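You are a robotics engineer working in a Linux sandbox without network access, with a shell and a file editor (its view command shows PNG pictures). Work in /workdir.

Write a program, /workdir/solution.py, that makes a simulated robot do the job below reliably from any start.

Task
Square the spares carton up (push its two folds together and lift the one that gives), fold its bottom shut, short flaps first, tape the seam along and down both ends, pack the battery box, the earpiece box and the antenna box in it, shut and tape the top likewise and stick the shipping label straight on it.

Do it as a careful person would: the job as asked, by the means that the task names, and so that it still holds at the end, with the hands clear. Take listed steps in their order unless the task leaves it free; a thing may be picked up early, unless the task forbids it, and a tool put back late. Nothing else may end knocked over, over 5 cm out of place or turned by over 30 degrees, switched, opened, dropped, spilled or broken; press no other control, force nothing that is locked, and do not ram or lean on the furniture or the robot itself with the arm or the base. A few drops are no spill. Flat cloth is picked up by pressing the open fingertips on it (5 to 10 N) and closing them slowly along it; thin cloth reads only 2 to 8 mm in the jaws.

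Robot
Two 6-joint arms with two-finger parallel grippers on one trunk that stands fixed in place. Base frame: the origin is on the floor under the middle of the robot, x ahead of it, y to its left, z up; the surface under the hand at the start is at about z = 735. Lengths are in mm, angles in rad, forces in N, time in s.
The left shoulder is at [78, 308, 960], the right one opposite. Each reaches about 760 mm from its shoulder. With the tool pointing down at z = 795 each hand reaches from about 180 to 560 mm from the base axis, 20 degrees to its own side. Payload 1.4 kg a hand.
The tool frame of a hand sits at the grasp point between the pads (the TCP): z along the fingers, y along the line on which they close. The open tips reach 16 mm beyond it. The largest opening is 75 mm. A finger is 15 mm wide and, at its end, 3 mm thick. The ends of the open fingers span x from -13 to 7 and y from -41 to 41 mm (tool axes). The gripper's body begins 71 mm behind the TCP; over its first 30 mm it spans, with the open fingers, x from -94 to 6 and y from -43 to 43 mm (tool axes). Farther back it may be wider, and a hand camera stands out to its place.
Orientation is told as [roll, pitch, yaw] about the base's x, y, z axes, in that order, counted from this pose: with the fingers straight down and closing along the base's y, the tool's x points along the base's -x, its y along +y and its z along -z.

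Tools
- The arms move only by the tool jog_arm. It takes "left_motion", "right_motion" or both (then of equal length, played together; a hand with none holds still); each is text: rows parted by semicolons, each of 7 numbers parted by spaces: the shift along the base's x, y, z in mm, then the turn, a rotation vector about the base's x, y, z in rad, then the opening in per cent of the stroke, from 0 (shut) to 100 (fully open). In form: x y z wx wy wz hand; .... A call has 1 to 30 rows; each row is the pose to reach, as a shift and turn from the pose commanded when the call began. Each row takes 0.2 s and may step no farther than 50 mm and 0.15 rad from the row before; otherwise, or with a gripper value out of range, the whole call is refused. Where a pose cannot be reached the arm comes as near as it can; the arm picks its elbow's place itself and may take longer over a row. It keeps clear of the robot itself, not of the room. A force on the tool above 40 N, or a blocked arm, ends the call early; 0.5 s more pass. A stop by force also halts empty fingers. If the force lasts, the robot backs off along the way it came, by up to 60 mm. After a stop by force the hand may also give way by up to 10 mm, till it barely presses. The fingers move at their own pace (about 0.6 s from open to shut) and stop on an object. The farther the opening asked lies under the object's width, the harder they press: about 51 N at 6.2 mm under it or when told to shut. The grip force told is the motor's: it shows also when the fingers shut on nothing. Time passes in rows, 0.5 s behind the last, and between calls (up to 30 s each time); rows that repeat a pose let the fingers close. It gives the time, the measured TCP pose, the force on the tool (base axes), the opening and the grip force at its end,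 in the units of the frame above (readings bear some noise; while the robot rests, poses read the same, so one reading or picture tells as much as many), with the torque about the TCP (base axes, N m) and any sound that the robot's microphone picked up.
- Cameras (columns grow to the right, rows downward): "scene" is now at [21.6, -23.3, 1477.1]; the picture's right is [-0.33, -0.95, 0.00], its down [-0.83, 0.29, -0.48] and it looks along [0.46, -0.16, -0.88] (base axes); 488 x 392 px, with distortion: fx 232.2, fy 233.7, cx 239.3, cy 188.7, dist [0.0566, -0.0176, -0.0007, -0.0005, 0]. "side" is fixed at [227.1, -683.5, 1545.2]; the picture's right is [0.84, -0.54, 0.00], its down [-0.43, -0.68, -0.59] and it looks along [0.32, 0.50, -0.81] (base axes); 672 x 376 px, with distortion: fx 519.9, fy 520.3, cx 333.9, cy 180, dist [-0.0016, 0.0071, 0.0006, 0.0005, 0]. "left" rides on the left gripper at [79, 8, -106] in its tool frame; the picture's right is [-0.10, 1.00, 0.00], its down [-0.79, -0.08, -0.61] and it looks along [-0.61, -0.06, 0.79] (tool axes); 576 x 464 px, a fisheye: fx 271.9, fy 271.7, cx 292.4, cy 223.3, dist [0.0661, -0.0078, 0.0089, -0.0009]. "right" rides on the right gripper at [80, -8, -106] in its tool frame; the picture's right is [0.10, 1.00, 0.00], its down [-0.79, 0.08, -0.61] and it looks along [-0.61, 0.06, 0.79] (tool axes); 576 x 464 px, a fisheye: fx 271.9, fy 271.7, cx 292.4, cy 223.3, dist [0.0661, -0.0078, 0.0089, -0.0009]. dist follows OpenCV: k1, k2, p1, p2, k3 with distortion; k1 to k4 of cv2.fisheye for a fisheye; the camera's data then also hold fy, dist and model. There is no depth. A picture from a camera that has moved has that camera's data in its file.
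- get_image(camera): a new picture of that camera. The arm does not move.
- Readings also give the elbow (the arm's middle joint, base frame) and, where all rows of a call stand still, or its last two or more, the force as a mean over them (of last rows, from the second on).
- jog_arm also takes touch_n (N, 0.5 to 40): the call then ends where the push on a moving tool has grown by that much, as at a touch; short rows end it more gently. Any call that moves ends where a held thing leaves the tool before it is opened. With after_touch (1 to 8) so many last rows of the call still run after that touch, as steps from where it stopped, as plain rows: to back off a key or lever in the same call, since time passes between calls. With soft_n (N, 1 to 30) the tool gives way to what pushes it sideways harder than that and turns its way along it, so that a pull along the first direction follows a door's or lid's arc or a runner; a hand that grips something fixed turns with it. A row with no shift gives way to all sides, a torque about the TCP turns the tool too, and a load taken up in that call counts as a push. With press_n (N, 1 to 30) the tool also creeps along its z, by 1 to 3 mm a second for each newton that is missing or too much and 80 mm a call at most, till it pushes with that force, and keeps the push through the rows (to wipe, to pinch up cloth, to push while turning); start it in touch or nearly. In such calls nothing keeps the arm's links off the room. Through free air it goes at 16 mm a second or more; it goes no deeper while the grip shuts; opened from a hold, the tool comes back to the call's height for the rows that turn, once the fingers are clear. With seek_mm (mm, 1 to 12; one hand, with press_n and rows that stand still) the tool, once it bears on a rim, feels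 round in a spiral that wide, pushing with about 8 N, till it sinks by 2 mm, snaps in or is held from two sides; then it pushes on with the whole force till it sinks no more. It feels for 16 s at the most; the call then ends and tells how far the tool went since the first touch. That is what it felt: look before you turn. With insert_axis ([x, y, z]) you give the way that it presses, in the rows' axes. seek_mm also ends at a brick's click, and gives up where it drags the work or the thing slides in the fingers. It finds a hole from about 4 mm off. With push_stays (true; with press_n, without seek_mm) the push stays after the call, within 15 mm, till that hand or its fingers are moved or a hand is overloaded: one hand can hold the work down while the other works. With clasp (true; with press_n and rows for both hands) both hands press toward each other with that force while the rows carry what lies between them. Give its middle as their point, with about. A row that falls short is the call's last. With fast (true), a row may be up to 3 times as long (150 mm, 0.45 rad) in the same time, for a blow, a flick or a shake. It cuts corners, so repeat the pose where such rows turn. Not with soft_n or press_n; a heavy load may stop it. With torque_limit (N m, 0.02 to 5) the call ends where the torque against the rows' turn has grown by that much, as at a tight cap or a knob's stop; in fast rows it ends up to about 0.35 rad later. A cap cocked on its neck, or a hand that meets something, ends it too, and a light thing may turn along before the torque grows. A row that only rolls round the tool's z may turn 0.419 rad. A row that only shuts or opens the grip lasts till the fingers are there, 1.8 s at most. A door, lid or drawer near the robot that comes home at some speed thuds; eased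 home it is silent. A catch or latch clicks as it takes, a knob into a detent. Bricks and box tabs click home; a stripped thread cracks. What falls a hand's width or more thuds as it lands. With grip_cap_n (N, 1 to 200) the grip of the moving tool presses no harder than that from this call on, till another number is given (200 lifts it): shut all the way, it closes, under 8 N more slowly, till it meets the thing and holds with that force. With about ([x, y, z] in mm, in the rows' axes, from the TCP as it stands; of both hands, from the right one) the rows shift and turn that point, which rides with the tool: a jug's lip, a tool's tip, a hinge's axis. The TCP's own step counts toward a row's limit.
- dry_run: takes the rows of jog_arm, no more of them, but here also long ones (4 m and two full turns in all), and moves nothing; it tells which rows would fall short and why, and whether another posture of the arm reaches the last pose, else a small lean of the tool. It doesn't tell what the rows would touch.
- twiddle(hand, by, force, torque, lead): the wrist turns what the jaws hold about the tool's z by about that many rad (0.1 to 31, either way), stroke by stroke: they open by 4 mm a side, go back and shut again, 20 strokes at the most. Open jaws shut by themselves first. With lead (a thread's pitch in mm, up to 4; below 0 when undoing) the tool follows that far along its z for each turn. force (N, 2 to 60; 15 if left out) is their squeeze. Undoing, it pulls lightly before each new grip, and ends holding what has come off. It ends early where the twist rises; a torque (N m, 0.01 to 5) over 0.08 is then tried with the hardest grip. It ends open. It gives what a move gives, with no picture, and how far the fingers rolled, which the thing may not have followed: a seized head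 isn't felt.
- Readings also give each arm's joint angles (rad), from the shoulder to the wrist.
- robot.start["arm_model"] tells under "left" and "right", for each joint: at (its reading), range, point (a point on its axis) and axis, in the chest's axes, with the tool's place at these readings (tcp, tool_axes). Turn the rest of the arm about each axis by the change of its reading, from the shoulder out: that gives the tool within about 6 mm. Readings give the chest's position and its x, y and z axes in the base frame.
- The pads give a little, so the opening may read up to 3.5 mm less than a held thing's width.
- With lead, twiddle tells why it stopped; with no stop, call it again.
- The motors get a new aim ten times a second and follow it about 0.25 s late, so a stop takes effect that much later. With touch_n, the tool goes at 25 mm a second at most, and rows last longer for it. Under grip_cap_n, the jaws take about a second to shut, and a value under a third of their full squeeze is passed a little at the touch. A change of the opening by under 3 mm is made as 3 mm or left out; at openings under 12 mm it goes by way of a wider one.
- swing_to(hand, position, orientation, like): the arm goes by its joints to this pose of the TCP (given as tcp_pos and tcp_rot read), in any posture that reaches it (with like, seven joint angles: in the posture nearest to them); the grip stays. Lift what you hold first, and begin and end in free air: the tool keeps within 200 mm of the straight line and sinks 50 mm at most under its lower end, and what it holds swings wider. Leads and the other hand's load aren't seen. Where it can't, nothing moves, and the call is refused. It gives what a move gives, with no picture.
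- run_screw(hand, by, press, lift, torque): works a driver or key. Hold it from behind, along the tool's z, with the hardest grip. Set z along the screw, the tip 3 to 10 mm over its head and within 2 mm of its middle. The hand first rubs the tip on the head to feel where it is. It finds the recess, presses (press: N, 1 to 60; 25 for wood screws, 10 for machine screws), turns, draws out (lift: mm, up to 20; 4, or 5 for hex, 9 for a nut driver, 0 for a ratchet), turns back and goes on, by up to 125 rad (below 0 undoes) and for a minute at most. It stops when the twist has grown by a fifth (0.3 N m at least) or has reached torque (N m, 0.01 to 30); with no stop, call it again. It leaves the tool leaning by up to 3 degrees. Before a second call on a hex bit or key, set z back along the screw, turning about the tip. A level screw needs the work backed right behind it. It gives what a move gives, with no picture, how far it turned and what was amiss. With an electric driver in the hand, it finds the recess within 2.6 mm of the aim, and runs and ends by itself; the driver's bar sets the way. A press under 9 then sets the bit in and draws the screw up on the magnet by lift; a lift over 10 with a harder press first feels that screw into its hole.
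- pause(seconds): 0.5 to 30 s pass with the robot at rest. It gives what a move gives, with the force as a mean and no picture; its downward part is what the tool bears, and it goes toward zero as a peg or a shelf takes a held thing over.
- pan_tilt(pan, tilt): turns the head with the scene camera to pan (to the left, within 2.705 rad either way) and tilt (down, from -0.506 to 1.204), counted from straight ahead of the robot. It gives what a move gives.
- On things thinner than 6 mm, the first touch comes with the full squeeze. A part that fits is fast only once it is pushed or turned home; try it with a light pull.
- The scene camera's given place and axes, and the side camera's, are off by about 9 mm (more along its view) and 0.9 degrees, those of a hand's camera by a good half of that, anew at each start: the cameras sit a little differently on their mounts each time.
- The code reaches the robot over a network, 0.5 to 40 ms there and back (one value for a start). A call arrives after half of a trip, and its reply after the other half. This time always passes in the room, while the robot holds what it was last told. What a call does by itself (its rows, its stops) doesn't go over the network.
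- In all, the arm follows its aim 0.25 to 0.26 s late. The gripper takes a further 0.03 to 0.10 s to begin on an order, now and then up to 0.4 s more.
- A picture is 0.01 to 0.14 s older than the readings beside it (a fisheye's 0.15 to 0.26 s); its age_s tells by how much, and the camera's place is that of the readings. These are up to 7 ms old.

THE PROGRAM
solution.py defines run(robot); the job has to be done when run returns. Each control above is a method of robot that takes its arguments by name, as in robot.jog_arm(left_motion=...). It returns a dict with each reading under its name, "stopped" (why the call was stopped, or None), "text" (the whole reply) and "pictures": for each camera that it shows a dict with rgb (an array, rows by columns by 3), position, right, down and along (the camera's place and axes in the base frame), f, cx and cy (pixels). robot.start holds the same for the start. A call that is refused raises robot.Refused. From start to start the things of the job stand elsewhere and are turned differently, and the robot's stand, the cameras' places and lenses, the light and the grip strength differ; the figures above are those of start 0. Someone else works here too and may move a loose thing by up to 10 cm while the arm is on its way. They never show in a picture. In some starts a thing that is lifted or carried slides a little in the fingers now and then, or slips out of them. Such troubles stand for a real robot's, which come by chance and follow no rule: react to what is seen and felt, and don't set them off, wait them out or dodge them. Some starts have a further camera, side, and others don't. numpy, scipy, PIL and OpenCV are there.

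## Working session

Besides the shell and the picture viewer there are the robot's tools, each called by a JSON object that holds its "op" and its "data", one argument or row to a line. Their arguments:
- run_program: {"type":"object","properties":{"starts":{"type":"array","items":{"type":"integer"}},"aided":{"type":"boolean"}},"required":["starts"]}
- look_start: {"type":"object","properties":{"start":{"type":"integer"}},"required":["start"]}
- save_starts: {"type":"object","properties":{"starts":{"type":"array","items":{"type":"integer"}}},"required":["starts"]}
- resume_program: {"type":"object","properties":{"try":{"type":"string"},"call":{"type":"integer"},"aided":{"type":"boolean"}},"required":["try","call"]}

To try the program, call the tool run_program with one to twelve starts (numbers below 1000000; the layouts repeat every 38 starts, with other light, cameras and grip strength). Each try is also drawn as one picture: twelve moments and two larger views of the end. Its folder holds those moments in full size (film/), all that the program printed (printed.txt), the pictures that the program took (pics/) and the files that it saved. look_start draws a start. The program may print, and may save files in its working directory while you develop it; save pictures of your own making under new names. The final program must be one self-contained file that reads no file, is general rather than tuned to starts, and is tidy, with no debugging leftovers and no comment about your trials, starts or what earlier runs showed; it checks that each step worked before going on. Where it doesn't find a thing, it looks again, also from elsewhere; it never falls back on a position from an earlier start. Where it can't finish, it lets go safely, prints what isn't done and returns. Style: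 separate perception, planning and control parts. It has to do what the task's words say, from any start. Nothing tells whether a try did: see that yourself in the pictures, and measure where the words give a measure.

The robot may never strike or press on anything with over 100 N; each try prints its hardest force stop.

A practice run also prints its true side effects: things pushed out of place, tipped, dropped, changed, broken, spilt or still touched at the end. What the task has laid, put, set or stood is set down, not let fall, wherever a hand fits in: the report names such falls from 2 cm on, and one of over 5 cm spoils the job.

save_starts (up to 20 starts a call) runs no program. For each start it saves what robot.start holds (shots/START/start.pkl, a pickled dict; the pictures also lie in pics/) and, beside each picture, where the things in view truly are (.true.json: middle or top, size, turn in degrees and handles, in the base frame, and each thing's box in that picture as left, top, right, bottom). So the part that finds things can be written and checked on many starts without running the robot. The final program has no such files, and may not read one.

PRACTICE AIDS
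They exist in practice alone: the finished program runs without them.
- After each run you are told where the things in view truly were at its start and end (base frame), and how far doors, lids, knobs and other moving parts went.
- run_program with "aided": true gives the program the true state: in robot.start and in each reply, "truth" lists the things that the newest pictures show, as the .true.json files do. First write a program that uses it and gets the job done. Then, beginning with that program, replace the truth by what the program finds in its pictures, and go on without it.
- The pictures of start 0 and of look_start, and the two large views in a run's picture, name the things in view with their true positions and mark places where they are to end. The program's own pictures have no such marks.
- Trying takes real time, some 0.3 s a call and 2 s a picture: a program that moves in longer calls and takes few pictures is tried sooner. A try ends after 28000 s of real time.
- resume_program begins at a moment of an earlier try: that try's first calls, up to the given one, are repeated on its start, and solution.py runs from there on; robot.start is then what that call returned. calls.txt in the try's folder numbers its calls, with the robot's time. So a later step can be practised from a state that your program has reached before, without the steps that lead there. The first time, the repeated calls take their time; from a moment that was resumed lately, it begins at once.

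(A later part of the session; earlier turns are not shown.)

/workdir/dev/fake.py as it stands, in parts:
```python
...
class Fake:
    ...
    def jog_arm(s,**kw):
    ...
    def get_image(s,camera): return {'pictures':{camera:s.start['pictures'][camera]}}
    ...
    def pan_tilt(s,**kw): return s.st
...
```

```bash
cd /workdir && export OMP_NUM_THREADS=1 PYTHONPATH=$PYTHONPATH:lab:tmp && grep -n "def backing_aim" -B42 -A75 src/planning.py; cat lab/hook.py; python3 lab/build.py dev upto=3
```

```text
238-    liking = -np.abs([along / 5, tilt / 1000, lean / 60, turn / 120]).sum(0)
239-    return box_holding_way(box, *moving_poses(box, goal, points, held, 50), obstacles, liking)
240-
241-
242-def box_dragging_way(box, goal, obstacles):
243-    """The left fingertips bear on a box's top and take it to the goal."""
244-    p, R = moving_poses(box, goal, box.size[2] * EZ - TIP * PRESSING[..., 2], PRESSING, 40)
245-    stations = [0, 1, *CARRYING, -1]
246-    return best_way('left', p[:, stations], R[:, stations], SHUT_HAND, obstacles, ENOUGH, -PRESSING[:, 2, 2])
247-
248-
249-def towing_way(carton, goal, obstacles):
250-    """The left hand pinches the back flap, which stands up, and takes the carton along by it."""
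251-    along, tilt, lean = grid(range(-100, -39, 15), (45, 55, 65), carton.back * vec(1, 0.5))
252-    points = np.outer(along, EX) + (HALF_WIDE - 2) * EY + rx(carton.back) @ vec(0, 0, 66)
253-    return best_way('left', *moving_poses(carton, goal, points, rx(lean) @ attitude(tilt, 0), 45), tool_balls(60),
254-                    obstacles, liking=lean / 30 - np.abs(along + 70) / 60 - np.abs(tilt - 55) / 30)
255-
256-
257-# ----------------------------------------------------------------------------------------------------------------------
258-# Squaring the carton up and standing it on its top flaps
259-
260-RAISING = (  # the wall's angle, the push between the hands, how far the tip lags under the fold, the hand's lean
261-    (2, 28, 3, 0), (4, 28, 3, 0), (7, 28, 3, 0), (11, 24, 3, 0), (22, 14, 8, 0), (32, 8, 10, 0), (45, 5, 14, 0.1),
262-    (60, 3, 18, 0.2), (75, 2, 20, 0.3), (90, 2, 20, 0.3))
263-TIPPING = (  # the tilt of the carton, that of the pinched flap, the share of the way, the height, the lifting force
264-    (0, -20, 0, 0, 0), (10, -12, 0.1, 0, 0.5), (25, -8, 0.35, 2, 0.5), (40, -6, 0.6, 5, 0.7), (55, -5, 0.85, 8, 1),
265-    (65, -4, 1, 8, 1), (65, -3, 1, 0, 0), (73, -2, 1, 0, 0), (81, -1, 1, 0, -0.3), (89, -1, 1, 0, -0.5))
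266-
267-
268-def raising_rows(angle, effort, misses):
269-    """The rows of RAISING from this angle on. After a miss the fingers slant more, to meet only the upper layer."""
270-    columns = np.transpose(RAISING)
271-    rows = [[np.interp(angle, columns[0], column) for column in columns]] + [row for row in RAISING if row[0] > angle]
272-    return rows * vec(1, effort, 1, 1) - vec(0, 0, 0, 0.05 * min(misses, 2))
273-
274-
275-def fold_span(angle):
276-    """From the fold that stays on the table to the one that rises, in the tube's axes."""
277-    return vec(2 * Tube.HALF_FLOOR + Tube.WALL * cos(angle), 0, Tube.WALL * sin(angle))
278-
279-
280:def backing_aim(tube, out, up, lean=0.7, push=None):
281-    """The left fingertips at the fold that stays on the table; they slant so as to meet the lower layer."""
282-    return tip_aim(tube.at(-Tube.HALF_FLOOR - out, 0, up), rz(10) @ frame(lean * tube.a - EZ, -tube.b), 0, push)
283-
284-
285-def raising_aim(tube, angle, out, lag, lean=0.0, push=None):
286-    """The right fingertips at the fold that rises; they stand so as to meet the upper layer."""
287-    tip = tube.world(fold_span(angle) + vec(out - Tube.HALF_FLOOR, 0, 2 - lag))
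288-    fingers = (0.16 - 1.5 * lean) * tube.a + (0.05 + angle / 360) * tube.b - EZ
289-    return tip_aim(tip, frame(fingers, -tube.b), 0, push)
290-
291-
292-def overfolding_aim(tube, angle, force=0.0, down=0.0):
293-    """The right fingertips on the outside of the raised wall."""
294-    along, outward = cos(angle) * tube.a + sin(angle) * EZ, sin(angle) * tube.a - cos(angle) * EZ
295-    tip = tube.at(Tube.HALF_FLOOR) + 150 * along + 4 * outward
296-    return tip_aim(tip, frame(0.3 * tube.b - 0.35 * tube.a - EZ, -tube.b), 0, -force * outward - down * EZ)
297-
298-
299-def way_through(hand, aims, tool, obstacles):
300-    return best_way(hand, np.array([[a.p for a in aims]]), np.array([[a.R for a in aims]]), tool, obstacles)
301-
302-
303-def squaring_ways(tube, obstacles):
304-    left = [backing_aim(tube, 25, 60), backing_aim(tube, 25, 2), backing_aim(tube, 3, 3, 1.5)]
305-    right = [raising_aim(tube, 0, 25, -60), raising_aim(tube, 0, 25, 0), raising_aim(tube, 45, 8, 14, 0.1),
306-             raising_aim(tube, 90, 10, 20, 0.3), overfolding_aim(tube, 133)]
307-    return [way_through(hand, aims, SHUT_HAND, lowered(obstacles, 20)) for hand, aims in zip(HANDS, (left, right))]
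308-
309-
310-def squaring_line(tube, obstacles):
311-    """The tube, shifted so that its middle line lies where the hands have room to push, and the score of that."""
312-    def rated(across):
313-        line = tube.shifted(across * tube.b)
314-        return line, min(ENOUGH, (33 - abs(across)) / 20, *(way.score for way in squaring_ways(line, obstacles)))
315-
316-    return max(map(rated, (0, -10, 10, -20, -30)), key=lambda pair: pair[1])
317-
318-
319-def tube_nudging_way(tube, obstacles):
320-    """The fingertips push the near end of the right side, which turns the carton's bottom toward the left hand."""
321-    return pressing_way('right', tube.world(grid((150, 118, 85), [-100], [40]).T),
322-                        obstacles + tube.shifted(-62 * tube.a).blocks())
323-
324-
325-def tipping_frames(tube, goal):
326-    """For each row of TIPPING, the tube's lower far edge, about which it tips, and its axes."""
327-    start, end = tube.at(0, 133), vec(goal.x, goal.y, TABLE) - 89 * goal.b
328-    return [(start + (end - start) * share + up * EZ, tube.toward(goal, share).R @ rx(-tilt))
329-            for tilt, _, share, up, _ in TIPPING]
330-
331-
332-def tipping_way(tube, goal, obstacles):
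333-    """The left hand pinches the upper bottom flap: before it, on it, through TIPPING, and clear above it."""
334-    along, turn, roll = grid(range(-90, 41, 20), range(-80, 61, 10), (0, 180))
335-    held = rz(turn) @ frame(EY, -EX) @ rz(roll)
336-    hinge = np.c_[along, np.full_like(along, -181), np.full_like(along, 176)]
337-    frames = tipping_frames(tube, goal)
338-    p = [edge + (hinge + rx(row[1]) @ vec(0, -66, 0)) @ axes.T for (edge, axes), row in zip(frames, TIPPING)]
339-    R = [axes @ rx(row[1]) @ held for (_, axes), row in zip(frames, TIPPING)]
340-    on = frames[0][0] + (hinge - 66 * EY) @ tube.R.T
341-    clear = np.minimum(42 / cos(turn), (along + 140) / np.maximum(-sin(turn), 0.1))[:, None] + 10
342-    p = np.stack([on - clear * (tube.R @ held)[..., 2] + 8 * EZ, on, *p, p[-1] - clear * R[-1][..., 2] + 10 * EZ], 1)
343-    R = np.stack([R[0], R[0], *R, R[-1]], 1)
344-    limit = room_ease(p[:, 1:2], R[:, 1:2], HAND_BALLS, replace(tube, angle=90).blocks()) + 0.3
345-    return best_way('left', p, R, tool_balls(10), obstacles, np.minimum(limit, 0.7), -np.abs(along + 20) / 300)
346-
347-
348-# ----------------------------------------------------------------------------------------------------------------------
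349-# Folding flaps
350-
351-SHORT_FOLD = vec(0, 0, 12, 25, 38, 52, 67, 76, 84, 95, 110, 128, 143, 156)
352-ON_TIPS = 7                                             # from this station on, the fingertips bear on the flap
353-LONG_FOLD = vec(0, 0, 10, 20, 32, 45, 57, 70, 82, 92)
354-SPLAY = -16
355-
import pickle,os,sys,time,traceback,glob,io,numpy as np
import sol as S
from tru import *
np.set_printoptions(precision=1,suppress=True,linewidth=200)
_f=None
def log(*a):
    global _f
    if _f is None: _f=open('log.txt','a')
    print(*a,file=_f,flush=True)
KNOWN=('stops so far','stopped','text','t','truth','pictures','chest position','chest axes','head pan, tilt')
def caller():
    f=sys._getframe(2); names=[]
    while f:
        if type(f.f_locals.get('self')).__name__ in('Job','Taping') and f.f_code.co_name not in('repeat','<lambda>'): names.append(f.f_code.co_name)
        f=f.f_back
    return '<'.join(names[:2])
class Spy:
    def __init__(s,robot):
        s._r=robot; s.start=robot.start; s.Refused=robot.Refused; s.n=0; s.T={}; s.all={}; s.hist=open('hist.pkl','ab'); s.said=''; s.job=None; s.t=0; s.heard=''
        s._t(robot.start)
    def _t(s,r):
        if r.get('truth'): s.T={t['name']:t for t in r['truth']}; s.all.update(s.T)
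    def __getattr__(s,name):
        f=getattr(s._r,name)
        def g(**kw):
            s.n+=1; who=caller()
            try: r=f(**kw)
            except s.Refused as e:
                log('#%d %s REFUSED %s'%(s.n,name,e)); raise
            s._t(r); s.t=r.get('t',s.t)
            pickle.dump((s.n,name,kw,{k:v for k,v in r.items() if k not in('pictures','text')},who),s.hist); s.hist.flush()
            if name=='get_image': log('#%d'%s.n,who,'pic',kw['camera']); return r
            if name=='pan_tilt': return r
            hs=[h for h in S.HANDS if h+'_motion' in kw or kw.get('hand')==h]
            ex={k:v for k,v in r.items() if k not in KNOWN and not any(k==h+x for h in S.HANDS for x in('_tcp_pos','_tcp_rot','_wrist_force','_torque','_width','_grip_force','_joint angles','_elbow','_mean force'," joints allow a turn about the tool's z of"))}
            now=show(true_carton(S,s.T)) if s.T else ''
            log('#%d t%.0f'%(s.n,s.t),who,name if name!='jog_arm' else '',*['%s%s F%s w%.1f'%(h[0].upper(),np.array(r[h+'_tcp_pos']).round().astype(int),np.array(r[h+'_wrist_force']).round().astype(int),r[h+'_width']) for h in hs],'STOP '+str(r['stopped']) if r.get('stopped') else '',ex or '','| '+now if now!=s.said else '')
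            s.said=now
            return r
        return g
class P(pickle.Pickler):
    def persistent_id(s,o): return 'robot' if isinstance(o,Spy) else None
def records(run,robot=None):
    class U(pickle.Unpickler):
        def persistent_load(s,k): return robot
    f=open('/workdir/runs/'+run+'/keep.pkl','rb')
    while True:
        try: yield U(f).load()
        except EOFError: return
S.Job0=S.Job
class Stop(BaseException): pass
def run(robot,resume=None,upto=99,extra=None,fallback=False,fine=None,turns=999,sets={}):
    vars(S).update(sets)
    spy=Spy(robot); first=0; t0=time.time()
    if resume:
        n,first,job=[k for k in records(resume[0],spy) if k[0]==resume[1]][-1]; spy.n=n
        S.FLAWS.update(getattr(job,'flaws',{}))
        for k,v in dict(overfolded=['left','right']*2*(first in(5,9)),carried=None,unchecked=None,tries=0,effort=1.0,misreading=-6.0,jammed=False).items(): vars(job).setdefault(k,v)
        job.packed=set(job.packed)
        vars(job.eyes).setdefault('shades',{})
        if 'left_tcp_pos' in robot.start: job.arms.state=robot.start
    else: job=S.Job(spy)
    spy.job=job; eyes=open('eye.pkl','ab')
    said=[]
    def say(*a):
        log('!!',*a); said.append(a[0][:40])
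        if len(said)<4: print('#%d'%spy.n,' '.join(a)[:90])
        if said[-3:]==[said[-1]]*3: raise Stop
    S.print=say
    find,picture,hand_picture=S.Eyes.note,S.Eyes.picture,S.Eyes.hand_picture
    def find2(s,name,*a,**k):
        try: t=find(s,name,*a,**k)
        except S.Failed:
            t=true_thing(S,spy.all,name)
            if not fallback or t is None or isinstance(t,str): raise
            if isinstance(t,S.Carton): t=S.replace(t,skew=0,**{f:getattr(s.arms.things[name],f,0) for f in S.SIDES if getattr(t,f)==-99})
            s.arms.things[name]=t; log('!! FALLBACK',name)
        log('   SEE',name,show(t),'| true',show(true_thing(S,spy.T,name))); return t
    def keep(f,cam):
        def g(s,*a,**k):
            p=f(s,*a,**k); pickle.dump(dict(n=spy.n,cam=cam or a[0],who=caller(),arms=p.arms,mount=s.mounts.get(cam or a[0]),flaws=dict(S.FLAWS),data={k:v for k,v in p.data.items() if k!='rgb'},things=dict(s.arms.things),truth=spy.T,
               state={k:v for k,v in s.arms.state.items() if k not in('pictures','text','truth')},grasp=job.grasp),eyes); eyes.flush(); return p
        return g
    S.Eyes.note,S.Eyes.picture,S.Eyes.hand_picture=find2,keep(picture,'scene'),keep(hand_picture,None)
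    import extras; extras.patch(S,spy,job,log)
    if fine: extras.fine(S,spy,log,*fine)
    count=[0]
    if extra: return getattr(extras,extra)(S,spy,job,log)
    plan=job.plan; keepf=open('keep.pkl','ab')
    def wrap(i,what,step):
        def g():
            count[0]+=1
            if i>upto or count[0]>turns: raise Stop
            job.flaws=dict(S.FLAWS); P(keepf).dump((spy.n,i,job)); keepf.flush()
            log('== %d %s @%d t%.0f cpu%.0f real%.0f'%(i,what,spy.n,spy.t,time.process_time(),time.time()-t0)); return step()
        return g
    steps=[(what,wrap(i,what,step),turns) for i,(what,step,turns) in enumerate(plan())][first:]
    S.Job.plan=lambda s:steps
    class J:
        def __new__(c,r): return job
    S.Job=J
    job.__class__=S.Job0; S.Job0.__qualname__='Job0'
    try: S.run(spy)
    except Stop: pass
    except Exception: log(traceback.format_exc()); print(traceback.format_exc()[-700:])
    if robot.__class__.__name__!='Fake': robot.pan_tilt(pan=2.6,tilt=0)
    log('== END @%d t%.0f cpu%.0f real%.0f'%(spy.n,spy.t,time.process_time(),time.time()-t0))
3050 lines; 0 long
unused globals: []
```

{"op": "run_program", "data": {
  "starts": [2006],
  "aided": true
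}}

```text
start 2006: the program ran to its end; ended at 263 s after 146 calls; force stops 0; side effects: none; picture: runs/118_start2006/film.png
truly, at the start (base frame, mm): spares carton middle [378.0, -159.0, 737.0], turned -68.0 degrees; battery box middle [296.0, 177.0, 749.0], turned -69.0 degrees; spares carton inside top [336.0, -175.0, 823.0], turned -68.0 degrees; earpiece box middle [503.0, 55.0, 751.0], turned -156.0 degrees; antenna box middle [541.0, 181.0, 748.0], turned -9.0 degrees; shipping label middle [608.0, 64.0, 810.0], turned -104.0 degrees; spares carton left bottom flap middle [281.0, -159.0, 744.0], turned to 0.0 degrees (shut 90.0, open 0.0); spares carton front bottom flap middle [290.0, -193.0, 737.0], turned to 0.0 degrees (shut 90.0, open 0.0); spares carton left wall middle [365.0, -126.0, 744.0], turned to 2.0 degrees (shut 90.0, open 0.0); spares carton left top flap middle [448.0, -93.0, 744.0], turned to 0.0 degrees (shut 90.0, open 0.0); spares carton back bottom flap middle [353.0, -351.0, 747.0], turned to 0.0 degrees (shut 90.0, open 0.0); spares carton back wall middle [440.0, -317.0, 747.0], turned to 178.0 degrees (shut 90.0, open 0.0); spares carton front top flap middle [465.0, -124.0, 737.0], turned to 0.0 degrees (shut 90.0, open 0.0); spares carton right bottom flap middle [370.0, -383.0, 740.0], turned to -0.0 degrees (shut 90.0, open 0.0); spares carton right wall middle [453.0, -350.0, 740.0], turned to 2.0 degrees (shut 90.0, open 0.0); spares carton back top flap middle [527.0, -282.0, 747.0], turned to 0.0 degrees (shut 90.0, open 0.0)
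truly, at the end (base frame, mm): spares carton middle [368.0, -170.0, 871.0], turned -57.0 degrees; battery box middle [296.0, 177.0, 749.0], turned -69.0 degrees; earpiece box middle [417.0, 141.0, 751.0], turned -157.0 degrees; antenna box middle [541.0, 181.0, 748.0], turned -9.0 degrees; shipping label middle [608.0, 64.0, 810.0], turned -104.0 degrees; red tape gun middle [400.0, -629.0, 764.0], turned 41.0 degrees; spares carton front bottom flap middle [368.0, -170.0, 965.0], turned to 0.1 degrees (shut 90.0, open 0.0); spares carton right bottom flap middle [508.0, -225.0, 961.0], turned to 0.0 degrees (shut 90.0, open 0.0); spares carton left bottom flap middle [374.0, -21.0, 961.0], turned to -0.0 degrees (shut 90.0, open 0.0); spares carton right wall middle [508.0, -225.0, 871.0], turned to 89.2 degrees (shut 90.0, open 0.0); spares carton left wall middle [374.0, -21.0, 871.0], turned to 89.2 degrees (shut 90.0, open 0.0); spares carton right top flap middle [508.0, -225.0, 782.0], turned to 0.0 degrees (shut 90.0, open 0.0); spares carton front top flap middle [369.0, -170.0, 778.0], turned to 1.4 degrees (shut 90.0, open 0.0)
truly, parts that move: spares carton left bottom flap turns from 90 (shut) to 0 (open) degrees: 0 at the start, 0 to 0 on the way, -0 at the end; spares carton front bottom flap turns from 90 (shut) to 0 (open) degrees: 0 at the start, 0 to 0.1 on the way, 0.1 at the end; spares carton left wall turns from 90 (shut) to 0 (open) degrees: 2 at the start, 2 to 134.3 on the way, 89.2 at the end; spares carton left top flap turns from 90 (shut) to 0 (open) degrees: 0 at the start, 0 to 0 on the way, 0 at the end; spares carton back bottom flap turns from 90 (shut) to 0 (open) degrees: 0 at the start, -10.8 to 0.6 on the way, 0.6 at the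 end; spares carton back wall turns from 90 (shut) to 0 (open) degrees: 178 at the start, 45.7 to 178 on the way, 90.8 at the end; spares carton front top flap turns from 90 (shut) to 0 (open) degrees: 0 at the start, 0 to 1.4 on the way, 1.4 at the end; spares carton right bottom flap turns from 90 (shut) to 0 (open) degrees: -0 at the start, -0 to -0 on the way, 0 at the end
```

```bash
cd /workdir && export OMP_NUM_THREADS=1 PYTHONPATH=$PYTHONPATH:lab:tmp && W=190 lab/lg.sh 118/2006 64 135; cat src/control.py
```

```text
 SEE battery box 298 182 111.1 | true 296 177 -69.0
 SEE earpiece box 505 60 21.3 | true 503 55 -156.0
 SEE antenna box 543 186 171.4 | true 541 181 -9.0
== 1 move the tape gun aside @66 t74 cpu11 real77
 SEE gun 539 -517 27.4 | true 532 -525 27.0
#68 t79 take_gun R[500 -557 818] F[-10 6 0] w45.0 
#70 t81 take_gun R[501 -558 765] F[-5 3 2] w45.0 
#71 t82 take_gun R[502 -558 762] F[2 -1 0] w21.9 
#72 t84 take_gun R[503 -556 786] F[1 0 -6] w21.9 
#73 t86 put_gun R[379 -668 792] F[0 1 -4] w21.9 
#74 t87 put_gun R[379 -670 767] F[3 -3 -3] w21.9 
#75 t89 put_gun R[375 -666 813] F[-4 6 -1] w45.0 
== 1 move the tape gun aside @75 t89 cpu12 real87
 SEE gun 406 -620 41.6 | true 400 -629 41.0
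== 2 square the carton up @77 t91 cpu12 real89
 SEE carton 379 -153 -68.8 <2.4 | true 378 -159 -68.0 <2.0
 SEE battery box 297 182 111.1 | true 296 177 -69.0
 SEE earpiece box 505 60 21.4 | true 503 55 -156.0
 SEE antenna box 543 186 171.4 | true 541 181 -9.0
#82 t100 grip_box L[497 53 817] F[-8 6 0] w75.0 
#84 t102 grip_box L[497 52 768] F[-1 0 1] w75.0 | None
#85 t106 grip_box L[496 53 765] F[0 1 1] w48.9 
#86 t109 slide_box L[410 140 764] F[2 -2 0] w48.9 
#87 t112 slide_box L[409 142 813] F[0 0 -2] w63.9 
== 2 square the carton up @87 t112 cpu18 real111
 SEE carton 378 -154 -68.7 <2.2 | true None
 SEE battery box 298 182 110.9 | true 296 177 -69.0
 SEE earpiece box 420 146 23.7 | true 417 141 -157.0
 SEE antenna box 543 186 171.2 | true 541 181 -9.0
#93 t122 drag L[369 -88 797] F[-3 3 1] 
#94 t124 drag R[442 -385 802] F[5 -1 -1] 
#96 t125 drag L[370 -90 762] F[0 0 1] R[442 -384 765] F[0 0 1] 
#97 t126 drag L[367 -86 758] F[0 0 5] R[439 -383 763] F[0 0 5] 
#98 t128 drag L[394 -94 760] F[3 -3 1] R[416 -400 761] F[-2 4 5] 
#99 t129 drag L[410 -106 762] F[-2 4 5] R[393 -411 760] F[3 0 3] 
#100 t130 drag L[423 -117 763] F[-1 1 4] R[372 -418 760] F[-2 2 6] 
#101 t131 drag L[436 -127 762] F[-3 5 4] R[353 -422 760] F[3 2 4] 
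#102 t133 drag L[425 -123 792] F[0 -2 -2] R[360 -426 797] F[0 0 -1] 
== 2 square the carton up @102 t133 cpu23 real132
 SEE carton 416 -189 -96.6 <1.5 | true None
 SEE battery box 298 182 110.8 | true 296 177 -69.0
 SEE earpiece box 420 146 22.7 | true 417 141 -157.0
 SEE antenna box 543 186 171.2 | true 541 181 -9.0
#109 t145 raise_wall L[432 -40 811] F[-4 3 1] 
#110 t147 raise_wall R[383 -505 823] F[0 0 0] 
#112 t149 raise_wall L[430 -40 747] F[-1 2 6] R[383 -494 754] F[-4 1 2] 
#113 t150 raise_wall L[433 -57 748] F[-2 7 6] R[384 -474 752] F[-5 -1 1] 
#114 t151 raise_wall L[433 -58 748] F[1 10 7] R[383 -472 752] F[-1 -7 0] 
#115 t153 raise_wall L[432 -60 749] F[0 19 9] R[383 -470 751] F[-4 -12 1] 
#116 t155 push_folds L[430 -64 750] F[-3 28 8] R[385 -468 757] F[-2 -23 0] 
#117 t156 push_folds L[430 -64 750] F[3 26 6] R[383 -467 764] F[-1 -22 0] 
#118 t157 push_folds L[430 -65 750] F[3 26 6] R[381 -466 774] F[-2 -22 2] 
#119 t158 push_folds L[431 -64 749] F[0 23 7] R[379 -465 786] F[-2 -19 2] 
#120 t159 push_folds L[432 -64 749] F[1 14 3] R[378 -461 812] F[-2 -12 2] 
#121 t161 push_folds L[432 -63 748] F[-6 11 5] R[381 -453 835] F[-1 -6 -2] 
#122 t162 push_folds L[433 -63 748] F[1 4 2] R[382 -437 860] F[1 -6 -1] 
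#123 t163 push_folds L[433 -62 748] F[2 3 4] R[388 -410 885] F[1 -4 2] 
#124 t165 push_folds L[433 -62 748] F[3 1 3] R[394 -372 899] F[1 -4 1] 
#125 t166 push_folds L[433 -62 748] F[2 0 3] R[398 -323 905] F[1 -2 0] 
#126 t168 overfold L[434 -59 742] F[1 2 1] 
#127 t171 overfold R[401 -250 877] F[2 -1 2] 
#128 t192 overfold pause 
#129 t196 overfold L[446 58 944] F[-3 0 -2] 
#130 t197 overfold R[402 -214 848] F[1 0 2] 
#131 t223 overfold pause 
#132 t227 overfold R[391 -372 893] F[-1 2 0] 
#133 t228 overfold R[386 -400 940] F[0 0 -1] 
== 2 square the carton up @133 t228 cpu28 real220
from planning import *

# ======================================================================================================================
# Control
# ======================================================================================================================

STIFFNESS = 1000 * vec(80, 80, 80, 10, 10, 10)          # of the joints, in N mm for one rad
MOST_BEND = 0.4                                         # a joint that lags by more counts as blocked
RESTS = {'left': (vec(330, 380, 1000), vec(200, 560, 1000)), 'right': (vec(300, -540, 1000), vec(130, -640, 1000))}


class Load:
    """In tool axes: the point that a hand pushes with, and the balance point, weight and balls of what it holds."""

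    def __init__(self, point=ZERO, balance=ZERO, weight=0.0, balls=None):
        self.point, self.balance, self.weight, self.balls = point, balance, weight, balls

    def wrench(self, R, push):
        lift = self.weight * EZ
        return np.r_[push + lift, np.cross(R @ self.point, push) + np.cross(R @ self.balance, lift)]


class Arms:
    """Moves the arms. Their joints are springs, so a hand exerts a force by being sent beyond where it is to be."""

    def __init__(self, robot):
        self.robot, self.state = robot, robot.start
        self.things, self.sounds, self.unsure = {}, '', set(HANDS)
        self.sent, self.aims, self.loads = {}, {}, dict.fromkeys(HANDS, Load())
        for hand in HANDS:
            self.accept(hand, min(100.0, self.width(hand) / STROKE))

    def accept(self, hand, grip):
        """Takes the place where a hand is for the place where it was sent."""
        self.sent[hand], self.aims[hand] = self.reading(hand), Aim(*self.pose(hand), grip, ZERO)

    def reading(self, hand):
        turn = Rotation.from_euler('xyz', self.state[hand + '_tcp_rot']).as_matrix()
        return vec(*self.state[hand + '_tcp_pos']), turn @ DOWN

    def pose(self, hand):
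        return tool_pose(hand, self.joints(hand))

    def point(self, hand, in_tool=TIP * EZ):
        p, R = self.pose(hand)
        return p + R @ in_tool

    def joints(self, hand):
        return true_joints(hand, *self.reading(hand))

    def width(self, hand):
        return self.state[hand + '_width']

    def force(self, hand):
        """What the hand exerts, by how far its joints are bent."""
        joints, R, load = self.joints(hand), self.pose(hand)[1], self.loads[hand]
        levers = jacobian(hand, joints).T
        torques = STIFFNESS * (true_joints(hand, *self.sent[hand]) - joints) - levers @ load.wrench(R, ZERO)
        levers = levers[:, :3] + np.cross(levers[:, 3:], R @ load.point)
        trust = vec(1, 1, 1, 6, 6, 6)
        return np.linalg.lstsq(levers * trust[:, None], torques * trust, rcond=None)[0]

    def tool(self, hand, grip=None):
        return tool_balls(self.width(hand) / STROKE if grip is None else grip, self.loads[hand].balls)

    def balls(self, hands, extra):
        covers = [arm_balls(hand, self.joints(hand), self.tool(hand)) for hand in hands]
        middles, radii = (np.concatenate(part) for part in zip(*covers))
        return Balls(middles, radii + extra * np.where(radii > 30, 1.5, 1))

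    def obstacles(self, *without):
        return [block for name, thing in self.things.items() if name not in without for block in thing.blocks()]

    def around(self, hand, *without):
        """What a hand that works alone has to keep clear of."""
        return self.obstacles(*without) + [self.balls([OTHER[hand]], 15)]

    def command(self, hand, aim):
        """The pose to send for an aim."""
        joints, margin = solve(hand, aim.p, aim.R)
        if margin < -0.12:
            raise Failed(f'the {hand} hand cannot reach {aim.p.round()}')
        bends = jacobian(hand, joints).T @ self.loads[hand].wrench(aim.R, aim.push) / STIFFNESS
        joints = joints + bends / max(1, np.abs(bends).max() / MOST_BEND)
        motors = np.clip(joints - FLAWS[hand].angles, LOWEST + vec(0, 0, 0.25, 0, 0, 0) + 0.01, HIGHEST - 0.01)
        p, R = tool_pose(hand, motors)
        return p - FLAWS[hand].shift, R

    def call(self, control, **arguments):
        try:
            self.state = getattr(self.robot, control)(**arguments)
        except self.robot.Refused as refusal:
            raise Failed(f'{control} was refused: {refusal}') from refusal
        self.sounds += f" {self.state.get('heard', '')}"

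    def pause(self, seconds):
        self.call('pause', seconds=seconds)

    def play(self, aims, **options):
        """Plays lists of aims of equal length, one list for a hand."""
        rows = [{hand: (self.command(hand, aim), aim) for hand, aim in zip(aims, now)} for now in zip(*aims.values())]
        while rows:
            rows = list(self.bridged(rows))
            rows = rows[self.send(rows[:30], options):]

    def bridged(self, rows):
        """The rows, with more between them where a step would be too long."""
        last = self.sent
        for row in rows:
            parts = 1 + int(max(max(norm(p - last[hand][0]) / 48, norm(rotvec(R @ last[hand][1].T)) / 0.145)
                                for hand, ((p, R), _) in row.items()))
            for part in range(1, parts + 1):
                yield {hand: (between(last[hand], pose, part / parts), aim) for hand, (pose, aim) in row.items()}
            last = {hand: pose for hand, (pose, _) in row.items()}

    def send(self, rows, options):
        """Plays rows and tells how many are done with. A hold that is lost on the way is for the caller to check.

        After a stop, a hand counts as sent to where it was; so does an idle hand that sags then.
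        """
        def text(hand, pose, aim):
            p, R = self.sent[hand]
            return ' '.join(f'{number:.4f}' for number in (*pose[0] - p, *rotvec(pose[1] @ R.T), aim.grip))

        motions = {hand + '_motion': '; '.join(text(hand, *row[hand]) for row in rows) for hand in rows[0]}
        idle = {hand: self.reading(hand) for hand in HANDS if hand not in rows[0]}
        self.call('jog_arm', **motions, **options)
        short = next((f'{key}: {value}' for key, value in self.state.items() if 'out of reach' in key), None)
        trouble = self.state['stopped'] or short
        if not trouble:
            for hand, (pose, aim) in rows[-1].items():
                self.sent[hand], self.aims[hand] = pose, aim
            return len(rows)
        number = re.search(r'row (\d+)', trouble)
        done = int(number[1]) if number else 1
        for hand, (_, aim) in rows[done - 1].items():
            self.accept(hand, aim.grip)
        self.sent.update({hand: was for hand, was in idle.items() if norm(self.reading(hand)[0] - was[0]) > 4})
        self.unsure.update(HANDS)
        if 'left the tool' in trouble:
            return max(done - 1, 1)
        lack = re.search(r'short by ([\d.]+) mm and ([\d.]+) rad', trouble)
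        if lack and float(lack[1]) < 8 and float(lack[2]) < 0.12:
            return done
        raise Stopped(f'a move ended early: {trouble}')

    def go(self, step=25.0, turn=0.1, rise=4.0, cap=None, **hands):
        """Straight moves through aims, for one hand or both in step. step, turn, rise: mm, rad and N for a row."""
        ways = {hand: [way] if isinstance(way, Aim) else list(way) for hand, way in hands.items()}
        rows = {hand: [self.aims[hand]] for hand in ways}
        for i in range(max(map(len, ways.values()))):
            legs = {hand: (rows[hand][-1], way[:i + 1][-1].after(rows[hand][-1])) for hand, way in ways.items()}
            count = 1 + int(0.999 * max(max(norm(b.p - a.p) / step, norm(rotvec(b.R @ a.R.T)) / turn,
                                            norm(b.push - a.push) / rise) for a, b in legs.values()))
            for hand, (a, b) in legs.items():
                rows[hand] += [Aim(*between((a.p, a.R), (b.p, b.R), share), b.grip, a.push + (b.push - a.push) * share)
                               for share in np.arange(1, count + 1) / count]
        self.play({hand: aims[1:] for hand, aims in rows.items()}, **({'grip_cap_n': cap} if cap else {}))

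    def jaws(self, hand, *grips, cap=None):
        self.go(cap=cap, **{hand: [Aim(grip=grip) for grip in grips]})

    def travel(self, hand, goal, step=45.0, turn=0.14):
        """Takes a hand through free air to an aim, round what stands in the way."""
        last = self.aims[hand]
        goal = replace(goal.after(last), push=ZERO)
        self.command(hand, goal)
        way = route(hand, solve(hand, last.p, last.R)[0], solve(hand, goal.p, goal.R)[0],
                    self.tool(hand, max(last.grip, goal.grip)), self.around(hand))
        if way is None:
            raise Failed(f'the {hand} arm has no free way to {goal.p.round()}')
        fine = np.vstack([np.linspace(a, b, 60) for a, b in zip(way, way[1:])])
        p, R = tool_pose(hand, fine)
        lengths = np.maximum(norm(np.diff(p, axis=0)) / step, norm(np.diff(R.reshape(-1, 9), axis=0)) / 1.414 / turn)
        passed = np.r_[0, np.cumsum(lengths)]
        marks = np.linspace(0, passed[-1], int(passed[-1]) + 2)[1:]
        joints = np.column_stack([np.interp(marks, passed, angles) for angles in fine.T])
        self.play({hand: [Aim(*tool_pose(hand, row), goal.grip, ZERO) for row in joints]})

    def rest(self, hands=HANDS, wide=False):
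        """Takes the hands out of the head camera's view, the one with more room first."""
        def room_of(hand):
            return clearance(hand, self.joints(hand), self.tool(hand), self.obstacles())

        for hand in sorted(hands, key=room_of, reverse=True):
            goal = Aim(RESTS[hand][wide], attitude(20, 0))
            if norm(self.aims[hand].p - goal.p) > 1:
                self.travel(hand, goal)
            if hand in self.unsure:
                p, R = self.command(hand, self.aims[hand])
                self.call('swing_to', hand=hand, position=p.tolist(), like=list(self.state[hand + '_joint angles']),
                          orientation=Rotation.from_matrix(R @ DOWN).as_euler('xyz').tolist())
                self.sent[hand] = p, R
                self.unsure.remove(hand)

    def at_rest(self, hand):
        return min(norm(self.aims[hand].p - rest) for rest in RESTS[hand]) < 10

    def relax(self):
        """Ends the push of both hands, where they have got to."""
        busy = {hand: Aim(*self.pose(hand), push=ZERO) for hand in HANDS if not self.at_rest(hand)}
        if busy:
            self.go(**busy)

    def release(self, hand):
        """Opens a hand where it is, unless it is shut on nothing."""
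        if self.width(hand) > 1:
            aim = replace(self.aims[hand], grip=np.clip(self.width(hand) / STROKE + 15, 60, 100))
            self.send([{hand: (self.sent[hand], aim)}] * 3, {'grip_cap_n': 200})

    def draw_back(self, hand):
        """Draws a hand back and up as far as it can reach."""
        self.loads[hand] = Load()
        for choices in (((45, 10), (30, 0)), ((15, 60), (15, 30))):
            aim = self.aims[hand]
            goals = [aim.p - back * aim.R[:, 2] + up * EZ for back, up in choices]
            goals = [p for p in goals if ease(hand, p[None, None], aim.R[None, None], self.tool(hand), [])[0] > 0]
            if goals:
                self.go(step=15, **{hand: Aim(goals[0])})
```

```bash
cd /workdir && cat > solution.py <<'E'
import numpy as np, pickle
def run(robot):
    s=robot.start
    for k in s:
        if k.startswith(('left','right')): print(k,s[k])
    pickle.dump({k:v for k,v in s.items() if k!='pictures'},open('state.pkl','wb'))
    for c in ('left','right','scene','side'):
        try: robot.get_image(camera=c)
        except Exception as e: print(e)
    robot.pan_tilt(pan=2.6,tilt=0)
E
sed -n 120,150p runs/117_start2006/calls.txt | tr '\n' ';'
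```

```text
120 162.1 s get_image;121 169.8 s jog_arm;122 171.4 s jog_arm;123 171.5 s get_image;124 173.6 s jog_arm;125 174.6 s jog_arm;126 175.9 s jog_arm;127 177.4 s jog_arm;128 179.2 s jog_arm;129 180.1 s jog_arm;130 181.2 s jog_arm;131 182.3 s jog_arm;132 183.8 s jog_arm;133 185.0 s jog_arm;134 186.3 s jog_arm;135 187.7 s jog_arm;136 188.4 s jog_arm;137 189.8 s jog_arm;138 191.1 s jog_arm;139 192.2 s jog_arm;140 194.2 s jog_arm;141 195.3 s jog_arm;142 196.4 s jog_arm;143 197.3 s jog_arm;144 199.5 s jog_arm;145 200.8 s jog_arm;146 202.3 s jog_arm;147 205.0 s jog_arm;148 206.4 s jog_arm;149 207.9 s jog_arm;150 209.2 s jog_arm;
```

{"op": "resume_program", "data": {
  "try": "117_start2006",
  "call": 130,
  "aided": true
}}

```text
start 2006: the program ran to its end; ended at 184 s after 5 calls; force stops 0; side effects: ship carton is still touched; ship carton back is still touched; picture: runs/119_start2006/film.png
truly, at the start (base frame, mm): spares carton middle [378.0, -159.0, 737.0], turned -68.0 degrees; battery box middle [296.0, 177.0, 749.0], turned -69.0 degrees; spares carton inside top [336.0, -175.0, 823.0], turned -68.0 degrees; earpiece box middle [503.0, 55.0, 751.0], turned -156.0 degrees; antenna box middle [541.0, 181.0, 748.0], turned -9.0 degrees; shipping label middle [608.0, 64.0, 810.0], turned -104.0 degrees; spares carton left bottom flap middle [281.0, -159.0, 744.0], turned to 0.0 degrees (shut 90.0, open 0.0); spares carton front bottom flap middle [290.0, -193.0, 737.0], turned to 0.0 degrees (shut 90.0, open 0.0); spares carton left wall middle [365.0, -126.0, 744.0], turned to 2.0 degrees (shut 90.0, open 0.0); spares carton left top flap middle [448.0, -93.0, 744.0], turned to 0.0 degrees (shut 90.0, open 0.0);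 spares carton back bottom flap middle [353.0, -351.0, 747.0], turned to 0.0 degrees (shut 90.0, open 0.0); spares carton back wall middle [440.0, -317.0, 747.0], turned to 178.0 degrees (shut 90.0, open 0.0); spares carton front top flap middle [465.0, -124.0, 737.0], turned to 0.0 degrees (shut 90.0, open 0.0); spares carton right bottom flap middle [370.0, -383.0, 740.0], turned to -0.0 degrees (shut 90.0, open 0.0); spares carton right wall middle [453.0, -350.0, 740.0], turned to 2.0 degrees (shut 90.0, open 0.0); spares carton back top flap middle [527.0, -282.0, 747.0], turned to 0.0 degrees (shut 90.0, open 0.0)
truly, at the end (base frame, mm): spares carton middle [414.0, -183.0, 746.0], turned -97.0 degrees; battery box middle [296.0, 177.0, 749.0], turned -69.0 degrees; spares carton inside top [369.0, -174.0, 832.0], turned -97.0 degrees; earpiece box middle [522.0, 108.0, 751.0], turned 173.0 degrees; antenna box middle [541.0, 181.0, 748.0], turned -9.0 degrees; shipping label middle [608.0, 64.0, 810.0], turned -104.0 degrees; spares carton right wall middle [389.0, -386.0, 756.0], turned to 2.0 degrees (shut 90.0, open 0.0); spares carton left wall middle [418.0, -148.0, 751.0], turned to 2.0 degrees (shut 90.0, open 0.0); spares carton back wall middle [393.0, -351.0, 762.0], turned to 178.0 degrees (shut 90.0, open 0.0); spares carton right top flap middle [478.0, -397.0, 756.0], turned to -0.0 degrees (shut 90.0, open 0.0); spares carton left bottom flap middle [329.0, -137.0, 751.0], turned to 0.0 degrees (shut 90.0, open 0.0); spares carton right bottom flap middle [300.0, -375.0, 756.0], turned to 0.0 degrees (shut 90.0, open 0.0); spares carton left top flap middle [507.0, -159.0, 752.0], turned to 0.0 degrees (shut 90.0, open 0.0); red tape gun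 middle [400.0, -627.0, 764.0], turned 42.0 degrees; spares carton back top flap middle [487.0, -362.0, 762.0], turned to 0.0 degrees (shut 90.0, open 0.0); spares carton front bottom flap middle [321.0, -172.0, 745.0], turned to 0.0 degrees (shut 90.0, open 0.0)
truly, parts that move: spares carton left bottom flap turns from 90 (shut) to 0 (open) degrees: 0 at the start, 0 to 0 on the way, 0 at the end; spares carton front bottom flap turns from 90 (shut) to 0 (open) degrees: 0 at the start, 0 to 0 on the way, 0 at the end; spares carton left wall turns from 90 (shut) to 0 (open) degrees: 2 at the start, 2 to 2 on the way, 2 at the end; spares carton left top flap turns from 90 (shut) to 0 (open) degrees: 0 at the start, 0 to 0 on the way, 0 at the end; spares carton back bottom flap turns from 90 (shut) to 0 (open) degrees: 0 at the start, 0 to 0 on the way, 0 at the end; spares carton back wall turns from 90 (shut) to 0 (open) degrees: 178 at the start, 178 to 178 on the way, 178 at the end; spares carton front top flap turns from 90 (shut) to 0 (open) degrees: 0 at the start, 0 to 0 on the way, 0 at the end; spares carton right bottom flap turns from 90 (shut) to 0 (open) degrees: -0 at the start, -0 to -0 on the way, 0 at the end
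left_tcp_pos [418.6, -61.5, 750.2]
left_tcp_rot [-0.571, -0.021, 0.005]
left_wrist_force [1.1, 27.5, 8.7]
left_torque [0.18, -0.11, -0.07]
left_width 0.0
left_grip_force 41.6
left_joint angles [0.597, 1.021, 0.0, 1.368, 0.387, 1.121, 0.681]
left_elbow [263.2, 161.8, 1098.0]
right_tcp_pos [384.4, -465.0, 773.2]
right_tcp_rot [-0.147, -0.021, -0.059]
right_wrist_force [0.3, -22.5, -0.9]
right_torque [-0.2, -0.15, -0.05]
right_width 0.0
right_grip_force 38.3
right_joint angles [-0.372, 0.684, 0.0, 1.773, 0.618, 1.703, -0.316]
right_elbow [234.0, -368.1, 1164.1]
left joints allow a turn about the tool's z of [2.793, -1.222]
right joints allow a turn about the tool's z of [2.269, -1.92]
```

{"op": "resume_program", "data": {
  "try": "118_start2006",
  "call": 118,
  "aided": true
}}

```text
start 2006: the program ran to its end; ended at 160 s after 5 calls; force stops 0; side effects: ship carton is still touched; ship carton back is still touched; picture: runs/120_start2006/film.png
truly, at the start (base frame, mm): spares carton middle [378.0, -159.0, 737.0], turned -68.0 degrees; battery box middle [296.0, 177.0, 749.0], turned -69.0 degrees; spares carton inside top [336.0, -175.0, 823.0], turned -68.0 degrees; earpiece box middle [503.0, 55.0, 751.0], turned -156.0 degrees; antenna box middle [541.0, 181.0, 748.0], turned -9.0 degrees; shipping label middle [608.0, 64.0, 810.0], turned -104.0 degrees; spares carton left bottom flap middle [281.0, -159.0, 744.0], turned to 0.0 degrees (shut 90.0, open 0.0); spares carton front bottom flap middle [290.0, -193.0, 737.0], turned to 0.0 degrees (shut 90.0, open 0.0); spares carton left wall middle [365.0, -126.0, 744.0], turned to 2.0 degrees (shut 90.0, open 0.0); spares carton left top flap middle [448.0, -93.0,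 744.0], turned to 0.0 degrees (shut 90.0, open 0.0); spares carton back bottom flap middle [353.0, -351.0, 747.0], turned to 0.0 degrees (shut 90.0, open 0.0); spares carton back wall middle [440.0, -317.0, 747.0], turned to 178.0 degrees (shut 90.0, open 0.0); spares carton front top flap middle [465.0, -124.0, 737.0], turned to 0.0 degrees (shut 90.0, open 0.0); spares carton right bottom flap middle [370.0, -383.0, 740.0], turned to -0.0 degrees (shut 90.0, open 0.0); spares carton right wall middle [453.0, -350.0, 740.0], turned to 2.0 degrees (shut 90.0, open 0.0); spares carton back top flap middle [527.0, -282.0, 747.0], turned to 0.0 degrees (shut 90.0, open 0.0)
truly, at the end (base frame, mm): spares carton middle [414.0, -185.0, 737.0], turned -98.0 degrees; battery box middle [296.0, 177.0, 749.0], turned -69.0 degrees; spares carton inside top [370.0, -179.0, 824.0], turned -98.0 degrees; earpiece box middle [417.0, 141.0, 751.0], turned -157.0 degrees; antenna box middle [541.0, 181.0, 748.0], turned -9.0 degrees; shipping label middle [608.0, 64.0, 810.0], turned -104.0 degrees; spares carton right wall middle [387.0, -387.0, 751.0], turned to 9.8 degrees (shut 90.0, open 0.0); spares carton left wall middle [419.0, -149.0, 755.0], turned to 9.8 degrees (shut 90.0, open 0.0); spares carton back wall middle [392.0, -351.0, 770.0], turned to 170.2 degrees (shut 90.0, open 0.0); spares carton right top flap middle [476.0, -399.0, 751.0], turned to 0.0 degrees (shut 90.0, open 0.0); spares carton left top flap middle [508.0, -161.0, 755.0], turned to 0.0 degrees (shut 90.0, open 0.0); spares carton left bottom flap middle [330.0, -137.0, 755.0], turned to 0.0 degrees (shut 90.0, open 0.0); spares carton right bottom flap middle [298.0, -375.0, 751.0], turned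 to 0.0 degrees (shut 90.0, open 0.0); red tape gun middle [400.0, -629.0, 764.0], turned 41.0 degrees; spares carton back top flap middle [485.0, -364.0, 770.0], turned to 0.0 degrees (shut 90.0, open 0.0); spares carton back bottom flap middle [299.0, -338.0, 770.0], turned to 0.0 degrees (shut 90.0, open 0.0)
truly, parts that move: spares carton left bottom flap turns from 90 (shut) to 0 (open) degrees: 0 at the start, 0 to 0 on the way, 0 at the end; spares carton front bottom flap turns from 90 (shut) to 0 (open) degrees: 0 at the start, 0 to 0 on the way, 0 at the end; spares carton left wall turns from 90 (shut) to 0 (open) degrees: 2 at the start, 2 to 9.8 on the way, 9.8 at the end; spares carton left top flap turns from 90 (shut) to 0 (open) degrees: 0 at the start, 0 to 0 on the way, 0 at the end; spares carton back bottom flap turns from 90 (shut) to 0 (open) degrees: 0 at the start, 0 to 0 on the way, 0 at the end; spares carton back wall turns from 90 (shut) to 0 (open) degrees: 178 at the start, 170.2 to 178 on the way, 170.2 at the end; spares carton front top flap turns from 90 (shut) to 0 (open) degrees: 0 at the start, 0 to 0 on the way, 0 at the end; spares carton right bottom flap turns from 90 (shut) to 0 (open) degrees: -0 at the start, -0 to -0 on the way, 0 at the end
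left_tcp_pos [430.5, -64.8, 750.1]
left_tcp_rot [-0.597, -0.031, -0.026]
left_wrist_force [2.9, 26.0, 6.3]
left_torque [0.07, 0.01, -0.08]
left_width 0.0
left_grip_force 42.3
left_joint angles [0.583, 1.066, 0.0, 1.283, 0.422, 1.091, 0.639]
left_elbow [270.2, 161.8, 1088.0]
right_tcp_pos [381.4, -466.2, 774.3]
right_tcp_rot [-0.159, -0.014, -0.084]
right_wrist_force [-0.9, -22.6, 1.5]
right_torque [-0.12, -0.09, 0.02]
right_width 0.0
right_grip_force 36.8
right_joint angles [-0.374, 0.682, 0.0, 1.775, 0.625, 1.719, -0.293]
right_elbow [233.0, -368.1, 1165.1]
left joints allow a turn about the tool's z of [2.793, -1.222]
right joints allow a turn about the tool's z of [2.269, -1.92]
```

```bash
cd /workdir && ls lab tmp keep | tr '\n' ' '; echo; grep -l "does not give" runs/*/log.txt runs/*/printed.txt 2>/dev/null | sed 's/runs.//' | tr '\n' ' '; grep -n "^def " lab/extras.py; sed -n '/^class Tube/,/^class Carton/p' src/things.py
```

```text
keep: 084_start0 084_start18 solution_117.py src_hist  lab: __pycache__ armgap.py boxset.py build.py bx.py cal.py climbs.py crop.py drags.py ed.py ends.py extras.py fake.py flaps.py flaps2.py flex.py gaps.py gr.py hook.py labels.py lag.py lands.py lay.py laycache.py lays.py laytest.py lg.sh mont.py mv.py parksim.py pk.py raises.py rforce.py rolls.py seerr.py sol.py sum.sh tapes.py tips.py top.py touch.py tp.sh tru.py ups.py vv.py why.py zerr.py  tmp: Y0.pkl Y1.pkl a.py a.txt a1.py a2.py a3.py a4.py a5.py a6.py b.py b.txt cal1.py cal2.py cal3.py cal4.py cal5.py cal_84_0.pkl cal_84_18.pkl ct.pkl ct.py ct2.py e.py ins.pkl ins.py ins2.py ins3.py l0.txt l1.txt l2.txt labt.py lay.out lay.pkl ly.pkl ly.py ly2.py park.txt r1.py r2.py r3.py r4.py src_097 src_098 src_102 src_103 src_104 src_106 src_109 src_112 src_116 t.py terr.py zerr.py 
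095_start18/log.txt 096_start0/log.txt 097_start0/log.txt 098_start11/log.txt 098_start27/log.txt 102_start15/log.txt 103_start35/log.txt 106_start4/log.txt 108_start4/log.txt 113_start128/log.txt 095_start18/printed.txt 096_start0/printed.txt 097_start0/printed.txt 098_start11/printed.txt 098_start27/printed.txt 102_start15/printed.txt 103_start35/printed.txt 106_start4/printed.txt 108_start4/printed.txt 113_start128/printed.txt 117_start2006/printed.txt 3:def patch(S,spy,job,log):
32:def fine(S,spy,log,who,cam=None):
43:def calib(S,spy,job,log):
60:def ends(S,spy,job,log):
65:def bodymap(S,spy,job,log):
class Tube(Placed):
    """The carton as it lies, placed by the middle of the long wall on the table; its top flaps point along b.

    Its short walls lean toward a and rise by the angle: that is 2 when it is flat and 90 when it is square.
    """
    angle: float = 2.0
    HALF_FLOOR, WALL, HALF_DEEP = 120.0, 170.0, 136.0

    def section(self):
        """The corners of its outside, from the fold at -a round by the table."""
        rise = vec(cos(self.angle), 0, sin(self.angle)) * self.WALL + vec(0, 0, 7)
        foot = vec(self.HALF_FLOOR + 3 * sin(self.angle), 0, 0)
        return np.array([-foot, foot, foot + rise, -foot + rise])

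    def faces(self):
        corners = self.section() - self.HALF_DEEP * EY
        sides = np.roll(corners, -1, 0) - corners
        return self.world(np.array([sheet(c, side, 2 * self.HALF_DEEP * EY) for c, side in zip(corners, sides)]))

    def blocks(self):
        low, high = self.section().min(0), self.section().max(0)
        return [self.block((low + high) / 2, (high - low) / 2 + self.HALF_DEEP * EY)]


@dataclass(frozen=True)
class Carton(Placed):
```

```bash
cd /workdir && cat lab/raises.py; sed -n 1,42p lab/extras.py; cat > solution.py <<'E'
import numpy as np, pickle
def run(robot):
    def st(r,tag):
        T={t['name']:t for t in robot.get_image(camera='left')['truth']}
        w=T.get('spares carton left wall',{})
        print(tag,'L',r['left_tcp_pos'],r['left_wrist_force'],'R',r['right_tcp_pos'],r['right_tcp_rot'][0],r['right_wrist_force'],{k:v for k,v in w.items() if k in('middle','turned to','turned_to','angle')} , r['stopped'] or '')
        return w
    w=st(robot.start,'s'); print(w)
    for i in range(8):
        r=robot.jog_arm(left_motion='0 1 0 0 0 0 0;0 2 0 0 0 0 0',right_motion='0 1 0 0 0 0 0;0 2 0 0 0 0 0'.replace('0 1 0','0 4 0').replace('0 2 0','0 8 0'))
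        st(r,i)
        if r['stopped']: break
    robot.pan_tilt(pan=2.6,tilt=0)
E
sed -i "s/left_motion='0 1 0 0 0 0 0;0 2 0 0 0 0 0'/left_motion='0 -4 0 0 0 0 0;0 -8 0 0 0 0 0'/" solution.py
```

```text
"""raises.py RUN...: the tube's angle through raise_wall"""
from vv import *
for r in sys.argv[1:]:
  for d in sorted(glob.glob('/workdir/runs/%03d_start*'%int(r))):
    rr=r+'/'+d.split('start')[1]; j=job_at(rr); A=Arms.__new__(Arms); out=[]; k=0; T=None
    for n,f,kw,st,who in stream(d+'/hist.pkl'):
        if f in('get_image','pan_tilt') or not who.startswith(('raise_wall','overfold<')): continue
        K=true_carton(S,{x['name']:x for x in st.get('truth') or []}); A.state=st; k+=1
        if isinstance(K,Tube): T=K
        if T is None: continue
        l,rt=(T.local(A.point(h)) for h in HANDS); a='%d'%K.angle if isinstance(K,Tube) else 'T'
        if k==6: out.append('#%d L%d,%d,%d R%d,%d,%d:'%(n,*l,*rt))
        if k==8: out.append('F%d/%d'%(abs(st['left_wrist_force'][1]),abs(st['right_wrist_force'][1])))
        if 6<k<15: out.append('%s(%d)'%(a,rt[2]))
        if k in (19,22): out.append('|'+a+' f%d'%st['right_wrist_force'][2])
    print(rr,*out)
from tru import *
PICS=False
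def patch(S,spy,job,log):
    fr=S.find_roller
    def find_roller(picture,expected,axes):
        seen=fr(picture,expected,axes); K=true_carton(S,spy.T)
        if isinstance(K,S.Carton): log('   ROLLER read',K.local(expected),'seen',None if seen is None else K.local(seen),'true',*(gun_pose(S,spy.T,K) or []))
        return seen
    S.find_roller=find_roller
    ts=S.taped_share
    def ts2(*a):
        r=ts(*a); log('   TAPED',a[2],r); return r
    S.taped_share=ts2
    ins=S.is_inside
    def ins2(P,K,name):
        r=ins(P,K,name); t=spy.T.get(name); l=t and K.local(np.array(t['centre'])); true=bool(t and (abs(l[:2])<[115,85]).all())
        log('   INSIDE' if r==true else '!! INSIDE WRONG',name,r,l,t and (round(S.wrapped(t['yaw']-K.yaw,180)),t['tilt'])); return r
    S.is_inside=ins2
    fit=S.fit_arm
    def fit2(h,views,flat):
        r=fit(h,views,flat)
        if r: log('   FLAW',h,len(views),np.degrees(r[0].angles),r[0].shift,r[1][0])
        return r
    S.fit_arm=fit2
    move=S.Taping.move
    def move2(s,*a,**k):
        r=move(s,*a,**k)
        if PICS: job.eyes.picture()
        K=true_carton(S,spy.T); g=gun_pose(S,spy.T,K if isinstance(K,S.Carton) else s.carton)
        log('      aim',np.array(a[-1]),'read',s.roller().round(),'F',(s.arms.force('right')@s.carton.R).round(),'true',*([x.round() for x in g] if g else []),r); return r
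    S.Taping.move=move2
def fine(S,spy,log,who,cam=None):
    """split the go calls of a Job method into one call an aim"""
    import sys
    go=S.Arms.go
    def go2(s,step=25.0,turn=0.1,rise=4.0,cap=None,**hands):
        if sys._getframe(1).f_code.co_name not in who: return go(s,step,turn,rise,cap,**hands)
        ways={h:[w] if isinstance(w,S.Aim) else list(w) for h,w in hands.items()}
        for i in range(max(map(len,ways.values()))):
            go(s,step,turn,rise,cap,**{h:w[min(i,len(w)-1)] for h,w in ways.items()})
            if cam: spy.job.eyes.picture() if cam=='scene' else spy.job.eyes.hand_picture(cam)
    S.Arms.go=go2
```

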